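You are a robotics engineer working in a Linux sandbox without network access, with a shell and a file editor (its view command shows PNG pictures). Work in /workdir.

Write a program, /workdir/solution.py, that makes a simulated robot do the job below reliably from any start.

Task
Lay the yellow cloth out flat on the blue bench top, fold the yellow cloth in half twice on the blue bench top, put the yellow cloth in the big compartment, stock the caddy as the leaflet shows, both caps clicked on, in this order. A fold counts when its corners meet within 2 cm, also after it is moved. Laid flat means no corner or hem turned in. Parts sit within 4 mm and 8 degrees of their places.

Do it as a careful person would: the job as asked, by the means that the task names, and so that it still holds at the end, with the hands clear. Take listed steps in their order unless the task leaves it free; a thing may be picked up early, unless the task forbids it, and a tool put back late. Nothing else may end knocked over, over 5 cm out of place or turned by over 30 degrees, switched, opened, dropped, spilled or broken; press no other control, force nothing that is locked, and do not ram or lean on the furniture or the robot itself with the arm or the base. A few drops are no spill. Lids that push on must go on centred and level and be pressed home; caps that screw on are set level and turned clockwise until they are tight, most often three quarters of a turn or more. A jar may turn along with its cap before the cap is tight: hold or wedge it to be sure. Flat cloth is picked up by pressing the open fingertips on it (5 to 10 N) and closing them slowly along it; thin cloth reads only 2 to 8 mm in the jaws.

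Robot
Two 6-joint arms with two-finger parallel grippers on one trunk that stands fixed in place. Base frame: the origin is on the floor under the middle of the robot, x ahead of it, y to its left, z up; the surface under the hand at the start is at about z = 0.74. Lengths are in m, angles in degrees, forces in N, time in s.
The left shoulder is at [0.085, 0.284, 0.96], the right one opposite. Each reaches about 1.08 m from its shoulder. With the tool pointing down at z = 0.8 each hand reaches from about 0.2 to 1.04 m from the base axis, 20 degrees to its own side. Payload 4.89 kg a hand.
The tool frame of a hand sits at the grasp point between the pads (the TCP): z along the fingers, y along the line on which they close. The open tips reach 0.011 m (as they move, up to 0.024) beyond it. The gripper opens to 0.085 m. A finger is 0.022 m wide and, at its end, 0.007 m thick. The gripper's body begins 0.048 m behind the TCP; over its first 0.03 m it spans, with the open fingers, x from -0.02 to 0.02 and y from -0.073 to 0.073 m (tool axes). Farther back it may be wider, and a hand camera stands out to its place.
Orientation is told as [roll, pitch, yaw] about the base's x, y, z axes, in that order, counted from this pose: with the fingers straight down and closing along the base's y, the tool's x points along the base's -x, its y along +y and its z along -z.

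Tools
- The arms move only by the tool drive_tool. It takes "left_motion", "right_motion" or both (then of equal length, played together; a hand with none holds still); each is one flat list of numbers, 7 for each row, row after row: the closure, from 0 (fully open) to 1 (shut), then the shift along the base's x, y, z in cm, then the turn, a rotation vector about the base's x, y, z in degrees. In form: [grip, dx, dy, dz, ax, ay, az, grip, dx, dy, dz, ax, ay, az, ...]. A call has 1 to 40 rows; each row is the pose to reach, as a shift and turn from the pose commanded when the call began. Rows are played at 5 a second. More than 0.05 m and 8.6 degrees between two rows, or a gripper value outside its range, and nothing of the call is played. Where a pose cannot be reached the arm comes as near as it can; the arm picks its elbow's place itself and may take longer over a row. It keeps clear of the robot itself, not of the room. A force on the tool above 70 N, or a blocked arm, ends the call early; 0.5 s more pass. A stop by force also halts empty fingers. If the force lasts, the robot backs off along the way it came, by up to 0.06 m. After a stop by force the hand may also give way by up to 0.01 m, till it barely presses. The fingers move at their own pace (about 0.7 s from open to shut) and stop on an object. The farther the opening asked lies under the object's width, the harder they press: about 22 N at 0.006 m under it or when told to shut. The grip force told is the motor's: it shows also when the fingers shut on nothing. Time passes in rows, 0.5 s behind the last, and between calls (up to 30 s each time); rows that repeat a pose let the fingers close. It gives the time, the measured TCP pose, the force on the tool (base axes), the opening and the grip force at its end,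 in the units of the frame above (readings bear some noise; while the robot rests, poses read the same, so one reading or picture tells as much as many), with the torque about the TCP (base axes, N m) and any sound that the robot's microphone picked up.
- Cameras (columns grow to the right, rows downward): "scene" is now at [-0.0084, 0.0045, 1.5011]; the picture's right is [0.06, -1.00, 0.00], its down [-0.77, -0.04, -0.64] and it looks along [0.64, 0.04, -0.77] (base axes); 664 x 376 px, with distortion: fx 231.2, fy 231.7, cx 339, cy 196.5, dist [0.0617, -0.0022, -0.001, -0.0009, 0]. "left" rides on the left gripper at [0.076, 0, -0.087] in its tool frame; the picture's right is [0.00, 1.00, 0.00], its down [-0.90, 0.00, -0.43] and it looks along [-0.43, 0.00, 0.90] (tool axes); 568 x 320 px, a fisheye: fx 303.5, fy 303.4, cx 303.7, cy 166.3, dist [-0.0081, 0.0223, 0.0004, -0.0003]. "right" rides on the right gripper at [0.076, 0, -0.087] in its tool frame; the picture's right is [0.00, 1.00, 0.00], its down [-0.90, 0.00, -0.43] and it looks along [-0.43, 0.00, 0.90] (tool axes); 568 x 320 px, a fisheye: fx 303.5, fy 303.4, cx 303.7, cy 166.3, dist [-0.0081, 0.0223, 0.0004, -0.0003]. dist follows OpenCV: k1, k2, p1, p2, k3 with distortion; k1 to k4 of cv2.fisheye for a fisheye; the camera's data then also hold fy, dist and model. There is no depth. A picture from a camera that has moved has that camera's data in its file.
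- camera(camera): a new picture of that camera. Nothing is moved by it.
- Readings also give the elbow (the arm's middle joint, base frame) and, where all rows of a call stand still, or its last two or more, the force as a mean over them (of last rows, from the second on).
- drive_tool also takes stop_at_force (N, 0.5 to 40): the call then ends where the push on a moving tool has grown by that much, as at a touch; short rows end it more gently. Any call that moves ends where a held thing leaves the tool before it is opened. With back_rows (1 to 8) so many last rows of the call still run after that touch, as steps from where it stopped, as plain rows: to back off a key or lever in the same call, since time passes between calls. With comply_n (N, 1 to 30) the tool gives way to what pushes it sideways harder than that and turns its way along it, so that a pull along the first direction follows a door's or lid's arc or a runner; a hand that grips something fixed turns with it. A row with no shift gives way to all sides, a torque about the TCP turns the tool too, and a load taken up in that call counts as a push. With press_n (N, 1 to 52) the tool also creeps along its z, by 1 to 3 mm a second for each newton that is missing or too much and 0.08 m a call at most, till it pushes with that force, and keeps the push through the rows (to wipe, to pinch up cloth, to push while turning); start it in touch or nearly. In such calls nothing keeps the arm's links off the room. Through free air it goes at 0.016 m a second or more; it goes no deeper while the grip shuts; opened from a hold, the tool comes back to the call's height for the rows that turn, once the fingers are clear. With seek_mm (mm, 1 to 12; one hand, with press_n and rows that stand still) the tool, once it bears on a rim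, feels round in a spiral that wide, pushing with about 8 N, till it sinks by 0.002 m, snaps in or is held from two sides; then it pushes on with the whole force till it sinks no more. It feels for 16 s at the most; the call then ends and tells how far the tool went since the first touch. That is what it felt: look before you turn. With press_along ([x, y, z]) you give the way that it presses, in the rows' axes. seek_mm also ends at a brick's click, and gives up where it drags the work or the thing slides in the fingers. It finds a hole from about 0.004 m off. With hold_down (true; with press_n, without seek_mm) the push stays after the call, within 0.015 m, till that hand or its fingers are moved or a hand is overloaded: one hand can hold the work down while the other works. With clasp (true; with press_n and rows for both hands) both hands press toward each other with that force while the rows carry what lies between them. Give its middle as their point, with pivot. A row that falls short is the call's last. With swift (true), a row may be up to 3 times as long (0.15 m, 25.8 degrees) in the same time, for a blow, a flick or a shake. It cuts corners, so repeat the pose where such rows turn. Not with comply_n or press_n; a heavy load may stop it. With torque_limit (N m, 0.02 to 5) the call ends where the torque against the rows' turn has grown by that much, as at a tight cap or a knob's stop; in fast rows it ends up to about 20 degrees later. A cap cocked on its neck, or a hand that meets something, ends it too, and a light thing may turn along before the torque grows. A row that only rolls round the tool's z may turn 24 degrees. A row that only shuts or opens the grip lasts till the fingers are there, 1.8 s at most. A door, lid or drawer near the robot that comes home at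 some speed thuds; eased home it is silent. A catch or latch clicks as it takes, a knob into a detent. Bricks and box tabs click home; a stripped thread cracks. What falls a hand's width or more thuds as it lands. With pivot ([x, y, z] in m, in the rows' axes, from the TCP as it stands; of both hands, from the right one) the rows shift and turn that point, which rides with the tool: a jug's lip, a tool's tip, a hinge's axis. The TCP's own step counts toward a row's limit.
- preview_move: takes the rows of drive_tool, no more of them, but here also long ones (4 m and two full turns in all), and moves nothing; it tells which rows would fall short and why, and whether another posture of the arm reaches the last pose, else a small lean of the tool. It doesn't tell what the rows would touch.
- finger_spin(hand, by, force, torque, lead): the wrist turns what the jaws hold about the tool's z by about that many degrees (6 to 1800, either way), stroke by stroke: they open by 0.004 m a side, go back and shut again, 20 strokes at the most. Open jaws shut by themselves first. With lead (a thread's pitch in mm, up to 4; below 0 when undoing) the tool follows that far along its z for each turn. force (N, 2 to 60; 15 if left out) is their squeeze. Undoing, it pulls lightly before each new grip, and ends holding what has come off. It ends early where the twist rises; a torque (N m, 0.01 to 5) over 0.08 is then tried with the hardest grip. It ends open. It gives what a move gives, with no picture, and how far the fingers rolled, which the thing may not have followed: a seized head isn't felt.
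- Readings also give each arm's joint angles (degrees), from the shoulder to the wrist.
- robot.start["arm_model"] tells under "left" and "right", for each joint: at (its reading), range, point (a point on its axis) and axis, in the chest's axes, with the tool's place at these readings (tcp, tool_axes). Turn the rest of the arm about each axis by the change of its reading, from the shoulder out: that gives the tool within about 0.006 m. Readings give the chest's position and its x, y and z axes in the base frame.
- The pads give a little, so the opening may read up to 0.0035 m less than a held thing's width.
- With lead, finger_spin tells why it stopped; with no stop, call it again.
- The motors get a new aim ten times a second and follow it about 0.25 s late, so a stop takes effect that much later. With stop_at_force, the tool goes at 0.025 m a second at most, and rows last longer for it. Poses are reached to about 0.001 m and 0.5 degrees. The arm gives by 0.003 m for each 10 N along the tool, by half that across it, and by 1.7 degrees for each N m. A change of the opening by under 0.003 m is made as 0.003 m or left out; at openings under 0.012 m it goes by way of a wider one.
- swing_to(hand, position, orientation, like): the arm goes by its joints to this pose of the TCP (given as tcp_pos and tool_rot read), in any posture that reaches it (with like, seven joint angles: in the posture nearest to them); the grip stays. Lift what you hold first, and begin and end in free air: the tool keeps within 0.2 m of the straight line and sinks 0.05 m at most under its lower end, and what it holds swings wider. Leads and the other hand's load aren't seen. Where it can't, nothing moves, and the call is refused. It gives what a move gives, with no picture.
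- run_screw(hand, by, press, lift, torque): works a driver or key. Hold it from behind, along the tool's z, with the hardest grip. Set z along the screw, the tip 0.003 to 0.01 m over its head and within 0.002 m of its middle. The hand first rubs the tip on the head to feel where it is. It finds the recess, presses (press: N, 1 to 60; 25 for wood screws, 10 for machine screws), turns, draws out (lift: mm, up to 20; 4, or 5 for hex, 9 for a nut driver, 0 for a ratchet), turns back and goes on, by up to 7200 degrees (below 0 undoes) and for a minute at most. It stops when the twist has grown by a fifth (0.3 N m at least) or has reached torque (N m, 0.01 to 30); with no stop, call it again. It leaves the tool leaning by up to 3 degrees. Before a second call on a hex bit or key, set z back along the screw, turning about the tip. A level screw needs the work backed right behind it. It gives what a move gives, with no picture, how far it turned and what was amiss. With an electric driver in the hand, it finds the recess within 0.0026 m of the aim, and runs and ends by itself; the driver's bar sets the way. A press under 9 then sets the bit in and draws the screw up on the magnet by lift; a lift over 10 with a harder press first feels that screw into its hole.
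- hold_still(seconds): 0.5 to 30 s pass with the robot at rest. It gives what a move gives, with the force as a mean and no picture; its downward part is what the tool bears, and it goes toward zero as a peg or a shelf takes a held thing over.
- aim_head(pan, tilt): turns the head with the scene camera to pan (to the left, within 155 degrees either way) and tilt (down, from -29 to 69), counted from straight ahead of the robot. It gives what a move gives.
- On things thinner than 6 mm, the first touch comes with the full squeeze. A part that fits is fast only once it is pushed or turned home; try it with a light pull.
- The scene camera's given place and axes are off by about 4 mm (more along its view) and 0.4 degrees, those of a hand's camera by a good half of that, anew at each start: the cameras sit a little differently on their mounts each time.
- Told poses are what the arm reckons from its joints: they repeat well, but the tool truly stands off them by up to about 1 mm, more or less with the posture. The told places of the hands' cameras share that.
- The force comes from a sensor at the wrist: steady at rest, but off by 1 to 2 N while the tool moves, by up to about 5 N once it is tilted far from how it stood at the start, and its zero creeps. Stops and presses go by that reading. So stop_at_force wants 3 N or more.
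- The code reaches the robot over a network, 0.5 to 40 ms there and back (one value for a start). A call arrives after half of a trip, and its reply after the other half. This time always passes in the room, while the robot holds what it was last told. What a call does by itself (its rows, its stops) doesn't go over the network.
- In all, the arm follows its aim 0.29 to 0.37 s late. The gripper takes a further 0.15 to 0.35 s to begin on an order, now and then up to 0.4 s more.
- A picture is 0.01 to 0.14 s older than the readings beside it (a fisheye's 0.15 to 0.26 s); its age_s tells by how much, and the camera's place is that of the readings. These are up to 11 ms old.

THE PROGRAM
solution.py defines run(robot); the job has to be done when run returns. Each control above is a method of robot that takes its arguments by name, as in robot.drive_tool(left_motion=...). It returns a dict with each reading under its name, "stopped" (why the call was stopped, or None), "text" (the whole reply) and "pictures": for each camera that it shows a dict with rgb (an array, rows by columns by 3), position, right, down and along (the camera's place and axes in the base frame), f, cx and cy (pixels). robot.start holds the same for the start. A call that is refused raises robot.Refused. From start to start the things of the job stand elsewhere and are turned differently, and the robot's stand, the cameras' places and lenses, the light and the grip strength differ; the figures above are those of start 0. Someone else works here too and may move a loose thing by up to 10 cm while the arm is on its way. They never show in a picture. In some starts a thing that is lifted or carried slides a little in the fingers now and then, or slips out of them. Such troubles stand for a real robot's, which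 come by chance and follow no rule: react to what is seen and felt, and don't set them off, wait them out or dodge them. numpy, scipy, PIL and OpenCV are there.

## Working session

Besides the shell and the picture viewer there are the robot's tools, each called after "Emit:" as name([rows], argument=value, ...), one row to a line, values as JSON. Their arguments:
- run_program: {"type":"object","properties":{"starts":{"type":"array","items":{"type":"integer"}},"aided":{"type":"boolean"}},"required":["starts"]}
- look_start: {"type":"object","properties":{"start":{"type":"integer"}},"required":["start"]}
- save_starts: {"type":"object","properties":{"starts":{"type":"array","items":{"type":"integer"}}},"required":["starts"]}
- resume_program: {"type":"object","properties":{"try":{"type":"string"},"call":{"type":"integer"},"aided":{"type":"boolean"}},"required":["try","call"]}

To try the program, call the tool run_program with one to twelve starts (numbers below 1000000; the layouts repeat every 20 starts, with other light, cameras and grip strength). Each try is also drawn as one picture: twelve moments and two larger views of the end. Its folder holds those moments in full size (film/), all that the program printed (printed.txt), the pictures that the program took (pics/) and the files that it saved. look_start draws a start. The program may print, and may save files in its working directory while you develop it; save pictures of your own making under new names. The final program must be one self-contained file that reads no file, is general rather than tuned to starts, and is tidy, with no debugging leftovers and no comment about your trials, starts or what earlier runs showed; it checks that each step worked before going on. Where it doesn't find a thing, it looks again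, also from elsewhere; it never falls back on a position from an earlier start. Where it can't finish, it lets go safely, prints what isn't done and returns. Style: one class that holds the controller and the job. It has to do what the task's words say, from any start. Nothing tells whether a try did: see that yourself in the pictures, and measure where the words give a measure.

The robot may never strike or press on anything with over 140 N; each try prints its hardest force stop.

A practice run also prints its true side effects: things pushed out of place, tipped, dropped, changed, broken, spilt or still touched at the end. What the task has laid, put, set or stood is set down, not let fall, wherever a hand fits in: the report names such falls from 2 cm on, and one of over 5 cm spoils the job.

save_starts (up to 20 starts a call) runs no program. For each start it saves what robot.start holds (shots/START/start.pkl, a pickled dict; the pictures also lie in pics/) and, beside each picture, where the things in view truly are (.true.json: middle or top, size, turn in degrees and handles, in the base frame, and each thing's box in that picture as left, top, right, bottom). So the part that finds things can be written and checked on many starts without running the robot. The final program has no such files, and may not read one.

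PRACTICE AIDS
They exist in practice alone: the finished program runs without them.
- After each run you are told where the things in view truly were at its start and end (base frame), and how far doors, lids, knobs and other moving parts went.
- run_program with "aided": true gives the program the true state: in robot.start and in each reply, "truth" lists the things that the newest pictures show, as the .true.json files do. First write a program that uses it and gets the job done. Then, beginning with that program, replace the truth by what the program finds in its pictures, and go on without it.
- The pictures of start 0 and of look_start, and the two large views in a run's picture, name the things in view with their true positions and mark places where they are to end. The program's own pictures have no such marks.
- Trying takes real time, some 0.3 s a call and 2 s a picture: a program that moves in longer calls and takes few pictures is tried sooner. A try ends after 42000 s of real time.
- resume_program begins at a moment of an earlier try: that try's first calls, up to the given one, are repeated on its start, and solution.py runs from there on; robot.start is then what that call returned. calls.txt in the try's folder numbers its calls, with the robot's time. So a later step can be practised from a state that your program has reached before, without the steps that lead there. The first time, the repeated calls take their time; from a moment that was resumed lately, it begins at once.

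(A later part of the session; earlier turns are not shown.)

```bash
cd /workdir; ls; ls src dev runs | head -120; wc -l src/*
```

```text
__pycache__
build.sh
dev
pics
runs
shots
solution.py
src
start0
tmp
dev:
base.py
cam.py
common.py
e1.py
e2.py
e3.py
e4.py
mont.py
off.py
pm.py
rs.sh
showc.py
sv.py
tail.py
x1.py
x10.py
x11.py
x12.py
x13.py
x14.py
x2.py
x3.py
x4.py
x5.py
x6.py
x7.py
x8.py
x9.py

runs:
002_start0
003_start0
004_start10
004_start11
004_start17
004_start19
005_start11
006_start0
006_start1
006_start13
006_start14
006_start15
006_start18
006_start2
006_start7
006_start9
007_start18
008_start18
009_start18
010_start18
011_start18
012_start18
013_start18
014_start18
015_start0
016_start0
016_start5
017_start0
018_start21
018_start22
018_start23
018_start24
018_start26
018_start27
018_start28
018_start30
018_start31
018_start32
018_start34
018_start37
019_start21
019_start22
019_start27
019_start37
020_start0
020_start1
020_start13
020_start15
020_start17
020_start2
020_start3
020_start5
020_start7
020_start9

src:
00_head.py
10_geom.py
20_clothvis.py
25_caddyvis.py
30_parts.py
40_motion.py
50_cloth.py
60_stock.py
90_main.py
   74 src/00_head.py
  225 src/10_geom.py
  174 src/20_clothvis.py
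  104 src/25_caddyvis.py
  161 src/30_parts.py
  122 src/40_motion.py
  320 src/50_cloth.py
  298 src/60_stock.py
    4 src/90_main.py
 1482 total
```

```bash
cd /workdir; cat src/00_head.py src/10_geom.py src/20_clothvis.py
```

```text
"""Lay out, fold and stow the yellow cloth, then stock the cleaning caddy."""
import itertools
import math
from types import SimpleNamespace

import cv2
import numpy as np
from scipy import ndimage, optimize
from scipy.spatial.transform import Rotation

HANDS = ("left", "right")
SIDE = {"left": 1, "right": -1}
UP = np.array([0.0, 0.0, 1.0])
BENCH_Z = 0.74

# The robot.
ARM_BASE = {"left": np.array([0.06, 0.42, 0.96]), "right": np.array([0.06, -0.42, 0.96])}
ARM_LENGTH, WRIST_ASIDE, WRIST_LINK, TOOL_LENGTH = 0.817, 0.134, 0.1, 0.242
FULL_OPENING = 0.085
TIP = 0.024                                      # shut fingertips beyond the TCP
CAMERA_AT = np.array([-0.076, 0.0, 0.087])       # from the TCP of a hand that points down
CAMERA_TILT = 25.4

# The cloth.
CLOTH = 0.295

# The caddy. Its own axes run from its middle toward the insert, and to the left of that.
CADDY_HALF, CADDY_RIM, CADDY_FLOOR = (0.16, 0.1), 0.773, 0.748
INSERT_AT, INSERT_HALF, INSERT_TOP = (0.0975, 0.0), (0.0565, 0.094), 0.77
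COMPARTMENT_AT = (-0.059, 0.0)
HOLES = {"dust puffer": (0.128, 0.06, 0.01512), "spray bottle": (0.072, 0.06, 0.01714),
         "swab tube": (0.128, 0.0, 0.01212), "key brush": (0.072, 0.0, 0.01212), "gel pot": (0.1, -0.062, 0.02507)}
TRAY_HALF, TRAY_RIM, TRAY_FLOOR = (0.18, 0.045), 0.752, 0.744


# Colours as the logarithms of red over green, blue over green and brightness (the insert has 180): means, spreads.
COLOURS = {
    "red": ((1.25, -0.04, 5.1), (0.35, 0.15, 0.6)), "black": ((0.0, 0.0, 3.75), (0.2, 0.12, 0.35)),
    "blue": ((-0.42, 0.57, 4.9), (0.17, 0.13, 0.7)), "sky": ((-0.42, 0.22, 5.05), (0.25, 0.15, 0.45)),
    "white": ((0.0, -0.01, 5.5), (0.08, 0.08, 0.45)), "purple": ((0.42, 0.66, 4.9), (0.18, 0.2, 0.7)),
    "orange": ((0.47, -0.86, 5.5), (0.15, 0.25, 0.5)), "green": ((-0.28, -0.21, 4.25), (0.16, 0.16, 0.4)),
    "brown": ((0.13, -0.085, 4.4), (0.06, 0.06, 0.3)), "steel": ((0.0, -0.02, 4.5), (0.12, 0.1, 0.5)),
}


def round_part(profile, rims, bands, mark, grip, squeeze=6, lean=0):
    """A turned part, in mm: (height, radius) pairs, its sharp rims, where its colours end, its most telling spot,
    the height at which it is held with how far the fingers reach past that, and how they squeeze and lean."""
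    heights, radii = np.array(profile, float).T / 1000
    return SimpleNamespace(
        heights=heights, radii=radii, height=heights[-1], rims=np.array(rims) / 1000, bands=bands,
        mark=mark / 1000, colour=next(name for top, name in bands if top >= mark),
        grip=grip[0] / 1000, depth=grip[1] / 1000, width=2 * np.interp(grip[0] / 1000, heights, radii),
        squeeze=squeeze / 1000, lean=lean)


# In the leaflet's order.
PARTS = {
    "dust puffer": round_part(
        [(0, 14), (25, 14), (32, 17.7), (40, 21), (50, 22.5), (60, 21), (68, 16.7), (74, 10.5), (77, 5.5), (82, 5), (112, 2)],
        [0], [(77, "red"), (112, "black")], mark=50, grip=(50, 14), squeeze=10, lean=28),
    "spray bottle": round_part(
        [(0, 16), (70, 16), (75, 14.3), (78, 11.5), (81, 11.5), (81.1, 9), (89, 9), (89.1, 6), (100, 6)],
        [0], [(78, "sky"), (100, "white")], mark=88, grip=(54, 10)),
    "spray cap": round_part([(0, 11), (24, 11)], [0, 24], [(24, "blue")], mark=15, grip=(18, 11)),
    "swab tube": round_part([(0, 11), (70, 11), (70.1, 9.7), (79, 9.7)], [0], [(79, "white")], mark=72, grip=(52, 10)),
    "key brush": round_part(
        [(0, 10.7), (48, 10.7), (49, 10), (60, 10), (76, 13), (81, 11.5), (83, 8)],
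        [0], [(48, "green"), (59, "steel"), (83, "brown")], mark=74, grip=(42, 11)),
    "tube cap": round_part([(0, 12), (16, 12)], [0, 16], [(16, "purple")], mark=11, grip=(11, 7)),
    "gel pot": round_part(
        [(0, 24), (30, 24), (30.1, 25), (44, 25)], [0, 30.1, 44], [(30, "steel"), (44, "orange")], mark=40, grip=(36, 7)),
}
CAP_SEATS = {"spray cap": ("spray bottle", 0.081), "tube cap": ("swab tube", 0.071)}


# ---------------------------------------------------------------- geometry

def unit(v):
    v = np.asarray(v, float)
    return v / (np.linalg.norm(v, axis=-1, keepdims=True) + 1e-12)


def dist(a, b):
    return float(np.linalg.norm(np.asarray(a, float) - b))


def xyz(xy, z):
    return np.array([xy[0], xy[1], z], float)


def heading(v):
    return math.degrees(math.atan2(v[1], v[0]))


def way(degrees):
    return np.array([math.cos(math.radians(degrees)), math.sin(math.radians(degrees))])


def across(v):
    """The plane vector v turned a quarter to the left."""
    return np.array([-v[1], v[0]])


def wrap(degrees, period=360.0):
    return (degrees + period / 2) % period - period / 2


def placed(frame, local):
    """Points given in a frame (x, y, yaw), in the base's axes."""
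    local = np.asarray(local, float)
    return frame[:2] + local[..., :1] * way(frame[2]) + local[..., 1:2] * way(frame[2] + 90)


def seen_from(frame, points):
    """Points of the base's plane in a frame's own axes."""
    return (np.asarray(points)[..., :2] - frame[:2]) @ np.array([way(frame[2]), way(frame[2] + 90)]).T


def yawed(degrees):
    return Rotation.from_euler("z", degrees, degrees=True)


def pitched(degrees):
    return Rotation.from_euler("y", degrees, degrees=True)


def yaw_of(rot):
    return wrap(heading(rot.apply([0, 1, 0])) - 90)


def rectangle(half, step=0.004):
    """Points round a rectangle about the origin."""
    corners = np.array([(1, 1), (-1, 1), (-1, -1), (1, -1), (1, 1)]) * half
    return np.vstack([np.linspace(a, b, round(dist(a, b) / step), endpoint=False) for a, b in zip(corners, corners[1:])])


def at_height(points, z):
    return np.insert(np.asarray(points, float), 2, z, -1)


def leaned(rot, toward, degrees):
    """rot, tipped so that the fingers point by so many degrees toward a direction in the plane."""
    axis = np.cross(-UP, xyz(unit(toward[:2]), 0))
    return Rotation.from_rotvec(axis * degrees, degrees=True) * rot


def closure(opening):
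    return float(np.clip(1 - opening / FULL_OPENING, 0, 1))


def tip_reach(opening):
    """How far the fingertips reach beyond the TCP; they swing on an arc as they open."""
    return 0.0245 - 0.057 + math.sqrt(0.057 ** 2 - (opening / 2 - 0.0055) ** 2)


def hand_boxes(opening):
    """Boxes (low corner, high corner) that cover a hand that points down, from its TCP."""
    half, tip = opening / 2, -tip_reach(opening)
    boxes = [(0.011, half + 0.008, 0.0, 0.005), (0.011, half + 0.016, 0.005, 0.035), (0.02, half + 0.028, 0.035, 0.048),
             (0.02, min(half + 0.045, 0.073), 0.048, 0.062), (0.02, 0.073, 0.062, 0.098), (0.045, 0.073, 0.098, 0.13),
             (0.05, 0.05, 0.13, 0.33)]
    camera = (-0.105, -0.03, 0.061), (-0.04, 0.03, 0.125)
    return np.array([((-x, -y, tip + low), (x, y, tip + high)) for x, y, low, high in boxes] + [camera])


def hand_points(pos, rot, opening, count=2):
    shares = np.array(list(itertools.product(np.linspace(0, 1, count), repeat=3)))
    return pos + rot.apply(np.vstack([low + shares * (high - low) for low, high in hand_boxes(opening)]))


def hand_clearance(points, pos, rot, opening):
    """How far a hand keeps from some points."""
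    local, boxes = rot.inv().apply(points - pos)[:, None], hand_boxes(opening)
    return float(np.linalg.norm(np.maximum(np.maximum(boxes[:, 0] - local, local - boxes[:, 1]), 0), axis=-1).min())


def arm_heading(hand, wrist):
    """The direction of the plane in which the arm stands when its wrist is at this place."""
    wrist = wrist - ARM_BASE[hand]
    aside = math.asin(WRIST_ASIDE / max(np.hypot(*wrist[:2]), WRIST_ASIDE))
    return heading(wrist) + SIDE[hand] * math.degrees(aside)


def arm_slack(hand, pos, rot):
    """How far the arm is from being stretched out with the tool at this pose."""
    fingers = rot.apply(-UP)
    wrist = pos - TOOL_LENGTH * fingers
    normal = xyz(way(arm_heading(hand, wrist) + 90), 0)
    joint = wrist + SIDE[hand] * WRIST_ASIDE * normal - WRIST_LINK * unit(np.cross(fingers, normal))
    return ARM_LENGTH - dist(joint, ARM_BASE[hand])


def within_reach(hand, pos, rot, toward=None, slack=0.015):
    """rot, leaned away from the arm's base (or toward a direction) as little as the reach needs."""
    toward = pos - ARM_BASE[hand] if toward is None else toward
    for degrees in range(0, 60, 2):
        if arm_slack(hand, pos, leaned(rot, toward, degrees)) >= slack:
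            break
    return leaned(rot, toward, degrees)


def tips_at(hand, tip, rot):
    """The pose that has the shut fingertips at a place, leaning as far as the reach needs."""
    rot = within_reach(hand, tip + TIP * rot.apply(UP), rot, slack=0.02)
    return tip + TIP * rot.apply(UP), rot


# ---------------------------------------------------------------- cameras

def finger_shadow(view, pos, rot, opening):
    """The pixels that a hand's own fingers hide."""
    shadow = np.zeros(view.rgb.shape[:2], np.uint8)
    half, tip = opening / 2, -tip_reach(opening)
    pieces = ([(0.011, half, half + 0.0075, tip), (0.011, half, half + 0.012, tip + 0.036)],
              [(0.013, half + 0.002, half + 0.022, tip + 0.035), (0.018, half, half + 0.04, tip + 0.06)])
    for side, piece in itertools.product((1, -1), pieces):
        points = [(x, side * y, z) for wide, *ys, z in piece for x in (-wide, wide) for y in ys]
        cv2.fillConvexPoly(shadow, cv2.convexHull(np.int32(project(view, pos + rot.apply(points)).round())), 1)
    return grown(shadow, 2)


def make_view(picture):
    u, _, vt = np.linalg.svd(np.array([picture["right"], picture["down"], picture["along"]], float))
    return SimpleNamespace(
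        rgb=np.asarray(picture["rgb"], np.float32), origin=np.array(picture["position"], float),
        axes=u @ vt, focal=np.array([picture["f"], picture.get("fy", picture["f"])], float),
        centre=np.array([picture["cx"], picture["cy"]], float),
        dist=np.r_[np.array(picture.get("dist", []), float), np.zeros(5)][:5],
        fisheye=picture.get("model") == "fisheye", valid=np.ones(np.shape(picture["rgb"])[:2], np.float32))


def project(view, points):
    x, y, z = np.moveaxis((np.asarray(points, float) - view.origin) @ view.axes.T, -1, 0)
    k = view.dist
    if view.fisheye:
        r = np.hypot(x, y) + 1e-12
        angle = np.arctan2(r, z)
        scale = angle * np.polyval([k[3], k[2], k[1], k[0], 1], angle ** 2) / r
        u, v = x * scale, y * scale
    else:
        x, y = x / np.maximum(z, 1e-3), y / np.maximum(z, 1e-3)
        r2 = np.minimum(x * x + y * y, 9.0)
        scale = np.polyval([k[4], k[1], k[0], 1], r2)
        u = x * scale + 2 * k[2] * x * y + k[3] * (r2 + 2 * x * x)
        v = y * scale + 2 * k[3] * x * y + k[2] * (r2 + 2 * y * y)
    return np.stack([u, v], -1) * view.focal + view.centre


def trimmed(view, trim):
    """The view with its camera shifted and turned a little, in the camera's own axes."""
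    return SimpleNamespace(**{**vars(view), "origin": view.origin + trim[:3] @ view.axes,
                              "axes": Rotation.from_rotvec(trim[3:]).as_matrix() @ view.axes})


def read_picture(image, uv, outside=0.0):
    """The values of a picture, or of a map of its size, at a row or a table of pixels."""
    values = cv2.remap(image, np.float32(uv).reshape(-1, uv.shape[-2], 2), None, cv2.INTER_LINEAR, borderValue=outside)
    return values.reshape(uv.shape[:-1] + image.shape[2:])


def make_grid(centre, half, step):
    """A map of a level plane: rows run along x, columns along y."""
    half = np.broadcast_to(np.asarray(half, float), 2)
    shape = tuple(int(n) for n in np.round(2 * half / step))
    corner = np.asarray(centre[:2], float) - half + step / 2
    return SimpleNamespace(corner=corner, step=step, shape=shape,
                           xy=corner + step * np.moveaxis(np.indices(shape), 0, -1))


def read_map(grid, image, xy, outside=0.0):
    cells = (np.asarray(xy, float) - grid.corner) / grid.step
    values = ndimage.map_coordinates(np.asarray(image, np.float32), cells.reshape(-1, 2).T, order=1, cval=outside)
    return values.reshape(cells.shape[:-1])


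def from_above(view, grid, z=BENCH_Z):
    """The picture redrawn on a level plane; black where the camera doesn't see it."""
    return read_picture(view.rgb, project(view, at_height(grid.xy, z)))


def blobs(mask, least=1):
    """The connected parts of a mask, largest first."""
    labels, count = ndimage.label(mask)
    sizes = np.bincount(labels.ravel(), minlength=count + 1)[1:]
    return [labels == k + 1 for k in np.argsort(-sizes) if sizes[k] >= least]


def disc(radius):
    radius = int(round(radius))
    return cv2.getStructuringElement(cv2.MORPH_ELLIPSE, (2 * radius + 1, 2 * radius + 1))


def grown(mask, radius):
    return cv2.dilate(mask.astype(np.uint8), disc(radius)) > 0


def shrunk(mask, radius):
    return cv2.erode(mask.astype(np.uint8), disc(radius)) > 0


# ---------------------------------------------------------------- seeing the cloth

def yellowness(rgb):
    """Above 0 on yellow, about 0 on grey and below 0 on blue, whatever the brightness."""
    r, g, b = np.moveaxis(rgb, -1, 0)
    return (np.minimum(r, g) - b) / (r + g + b + 30)


def is_bench(rgb):
    r, g, b = np.moveaxis(rgb, -1, 0)
    return ((b - r) / (r + g + b + 30) > 0.055) & (g > r) & (b > 25)


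def cloth_mask(rgb, step):
    """The cloth in a picture from above with cells of this size."""
    smooth = cv2.GaussianBlur(rgb, (0, 0), max(0.5, 0.0008 / step))
    yellow = yellowness(smooth)
    hue = smooth[..., 1] / (smooth[..., 0] + 1)
    parts = [m for m in blobs((yellow > 0.17) & (hue > 0.55), 0.0006 / step ** 2) if np.median(hue[m]) > 0.62]
    if not parts:
        return np.zeros(yellow.shape, bool)
    main = max(parts, key=lambda m: m.sum() * min(np.median(hue[m]) - 0.6, 0.1))
    near = grown(main, max(1, 0.003 / step))
    return ndimage.binary_fill_holes(main | (near & (yellow > 0.09)))


def outline(grid, mask):
    """The mask's outer edge, anticlockwise, with a point every millimetre."""
    found = cv2.findContours(mask.astype(np.uint8), cv2.RETR_EXTERNAL, cv2.CHAIN_APPROX_NONE)[0]
    edge = max(found, key=len)[:, 0, ::-1] * grid.step + grid.corner
    edge = ndimage.gaussian_filter1d(edge, 1.0, axis=0, mode="wrap")
    if np.sum(edge[:, 0] * np.roll(edge[:, 1], -1) - edge[:, 1] * np.roll(edge[:, 0], -1)) < 0:
        edge = edge[::-1]
    edge = np.vstack([edge, edge[:1]])
    run = np.r_[0, np.cumsum(np.linalg.norm(np.diff(edge, axis=0), axis=1))]
    marks = np.arange(0, run[-1], 0.001)
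    return np.stack([np.interp(marks, run, edge[:, k]) for k in range(2)], -1)


def fit_line(points):
    """A line through the points: a point on it, its direction (first to last) and the worst miss."""
    middle = points.mean(0)
    direction = np.linalg.eigh((points - middle).T @ (points - middle))[1][:, 1]
    direction = direction * np.sign(direction @ (points[-1] - points[0]) + 1e-12)
    return middle, direction, float(np.abs((points - middle) @ across(direction)).max())


def crossing(p, u, q, v):
    return p + u * ((q - p) @ across(v)) / (u @ across(v) + 1e-12)


def outline_corners(edge, bare):
    """The pointed places of an outline. bare(points) tells where the cloth is seen to end."""
    count, span = len(edge), 10
    back, forth = unit(np.roll(edge, span, 0) - edge), unit(np.roll(edge, -span, 0) - edge)
    angle = np.degrees(np.arctan2(forth[:, 0] * back[:, 1] - forth[:, 1] * back[:, 0], (back * forth).sum(1))) % 360
    outside = edge + 0.005 * unit((np.roll(edge, -2, 0) - np.roll(edge, 2, 0)) @ [[0, -1], [1, 0]])
    free = bare(outside) > 0.5
    corners = []
    for i in np.flatnonzero((angle < 140) & (angle <= ndimage.minimum_filter1d(angle, 17, mode="wrap"))):
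        if free[(i + np.arange(-9, 10)) % count].mean() < 0.75:
            continue
        arms = []
        for side in (1, -1):
            points = edge[(i + side * np.arange(3, min(320, count // 2))) % count]
            length = 9
            while length + 3 < len(points) and fit_line(points[:length + 3])[2] < 0.001 + 0.012 * length / 1000:
                length += 3
            arms.append((*fit_line(points[:min(length, 24)])[:2], (length + 3) / 1000))
        (p, u, long_u), (q, v, long_v) = arms
        opening = math.degrees(math.atan2(across(u) @ v, u @ v)) % 360
        tip = crossing(p, u, q, v) if 25 < opening < 155 else edge[i]
        blunt = float(np.linalg.norm(edge[(i + np.arange(-6, 7)) % count] - tip, axis=1).min())
        corners.append(SimpleNamespace(
            at=tip if blunt < 0.004 else edge[i], inward=unit(u + v), sides=(u, v), angle=opening, blunt=blunt,
            lengths=(long_u, long_v), height=None))
    return corners


def picture_corners(view, grid):
    """The cloth's mask, where there is none for sure, and its outline's corners, as one picture shows them."""
    mask = cloth_mask(from_above(view, grid), grid.step)
    bare = (read_picture(view.valid, project(view, at_height(grid.xy, BENCH_Z))) > 0.9) & ~mask
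    return mask, bare, outline_corners(outline(grid, mask), lambda p: read_map(grid, bare, p)) if mask.any() else []


def sight_lines_meet(first, p, second, q):
    """Where the lines from two cameras to points of the bench come closest, and how close."""
    u, v = unit(xyz(p, BENCH_Z) - first.origin), unit(xyz(q, BENCH_Z) - second.origin)
    s, t = np.linalg.lstsq(np.stack([u, -v], 1), second.origin - first.origin, rcond=None)[0]
    a, b = first.origin + s * u, second.origin + t * v
    return (a + b) / 2, dist(a, b)


def see_cloth(views, centre):
    """The cloth's footprint and pointed places, with their heights, from two pictures."""
    grid = make_grid(centre, 0.3, 0.001)
    (mask_a, bare_a, corners_a), (mask_b, bare_b, corners_b) = (picture_corners(v, grid) for v in views)
    parts = blobs((mask_a | mask_b) & ~bare_a & ~bare_b, 1500)
    if not parts:
        return None
    pairs = []
    for a, b in itertools.product(corners_a, corners_b):
        point, miss = sight_lines_meet(views[0], a.at, views[1], b.at)
        height = point[2] - BENCH_Z
        if miss < 0.004 and -0.008 < height < 0.06 and a.inward @ b.inward > 0.75:
            pairs.append((miss + 0.05 * abs(height), a, b, point))
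    corners, used = [], set()
    for _, a, b, point in sorted(pairs, key=lambda pair: pair[0]):
        if id(a) not in used and id(b) not in used:
            used |= {id(a), id(b)}
            corners.append(SimpleNamespace(at=point[:2], inward=unit(a.inward + b.inward),
                                           odds=true_corner_odds(a, b, point[2] - BENCH_Z)))
    mask, edge = parts[0], outline(grid, parts[0])
    centre = grid.xy[mask].mean(0)
    for angle in range(0, 360, 30):
        tip = edge[np.argmax(edge @ way(angle))]
        if all(dist(tip, corner.at) > 0.03 for corner in corners):
            near = grid.xy[mask & (np.linalg.norm(grid.xy - tip, axis=-1) < 0.03)]
            corners.append(SimpleNamespace(at=tip, inward=unit(near.mean(0) - tip), odds=0.0))
    return SimpleNamespace(grid=grid, mask=mask, edge=edge, corners=corners, centre=centre, quad=fit_quad(edge),
                           spread=mask.sum() * (grid.step / CLOTH) ** 2)


def true_corner_odds(first, second, height):
    """Near 1 for a pointed place that two pictures show like one of the cloth's own corners, free and flat."""
    angle, blunt = (first.angle + second.angle) / 2, (first.blunt + second.blunt) / 2
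    square = math.exp(-((angle - 90) / 22) ** 2 - ((first.angle - second.angle) / 25) ** 2)
    low = 1 / (1 + (max(height - 0.004, 0) / 0.014) ** 2)
    sharp = 1 / (1 + (max(blunt - 0.002, 0) / 0.0015) ** 2)
    roomy = min(1.0, 0.4 + np.maximum(first.lengths, second.lengths).min() / 0.04)
    return square * low * sharp * roomy


def fit_quad(edge):
    """Four straight sides for an outline: their corners, anticlockwise, and how far the outline strays from them."""
    corners = cv2.boxPoints(cv2.minAreaRect(np.float32(1000 * edge))).astype(float) / 1000
    if across(corners[1] - corners[0]) @ (corners[2] - corners[1]) < 0:
        corners = corners[::-1]
    for _ in range(2):
        lines = []
        for a, b in zip(corners, np.roll(corners, -1, 0)):
            along, inward = seen_from(np.r_[a, heading(b - a)], edge).T
            points = edge[(np.abs(along / dist(a, b) - 0.5) < 0.4) & (np.abs(inward) < 0.03)]
            if len(points) < 0.5 * dist(a, b) / 0.001:
                return None
            lines.append(fit_line(points))
        corners = np.array([crossing(*before[:2], *line[:2]) for before, line in zip(lines[-1:] + lines, lines)])
    return SimpleNamespace(corners=corners, sides=np.linalg.norm(np.roll(corners, -1, 0) - corners, axis=1),
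                           wavy=max(line[2] for line in lines),
                           blunt=max(np.linalg.norm(edge - corner, axis=1).min() for corner in corners))


def unevenness(cloth):
    """How far the cloth is from lying flat, with no corner or hem turned in; under 1 it does."""
    quad = cloth.quad
    if quad is None:
        return np.inf
    return max(quad.blunt / 0.0055, quad.wavy / 0.005, np.ptp(quad.sides) / 0.009, (CLOTH - quad.sides.min()) / 0.012)


def runs_along(cloth, a, b):
    """The share of the straight line between two places that follows the cloth's outline."""
    line = np.linspace(a, b, 20)
    return float((np.linalg.norm(line[:, None] - cloth.edge[::3], axis=-1).min(1) < 0.009).mean())


def has_moved(cloth, view, spot):
    """Tells if a picture shows the cloth's outline near a spot elsewhere than it was."""
    grid = make_grid(spot, 0.08, 0.002)
    top, was = from_above(view, grid, BENCH_Z + 0.003), read_map(cloth.grid, cloth.mask, grid.xy) > 0.5
    return bool(shrunk(np.where(was, is_bench(top), yellowness(top) > 0.17), 3).sum() > 25)
```

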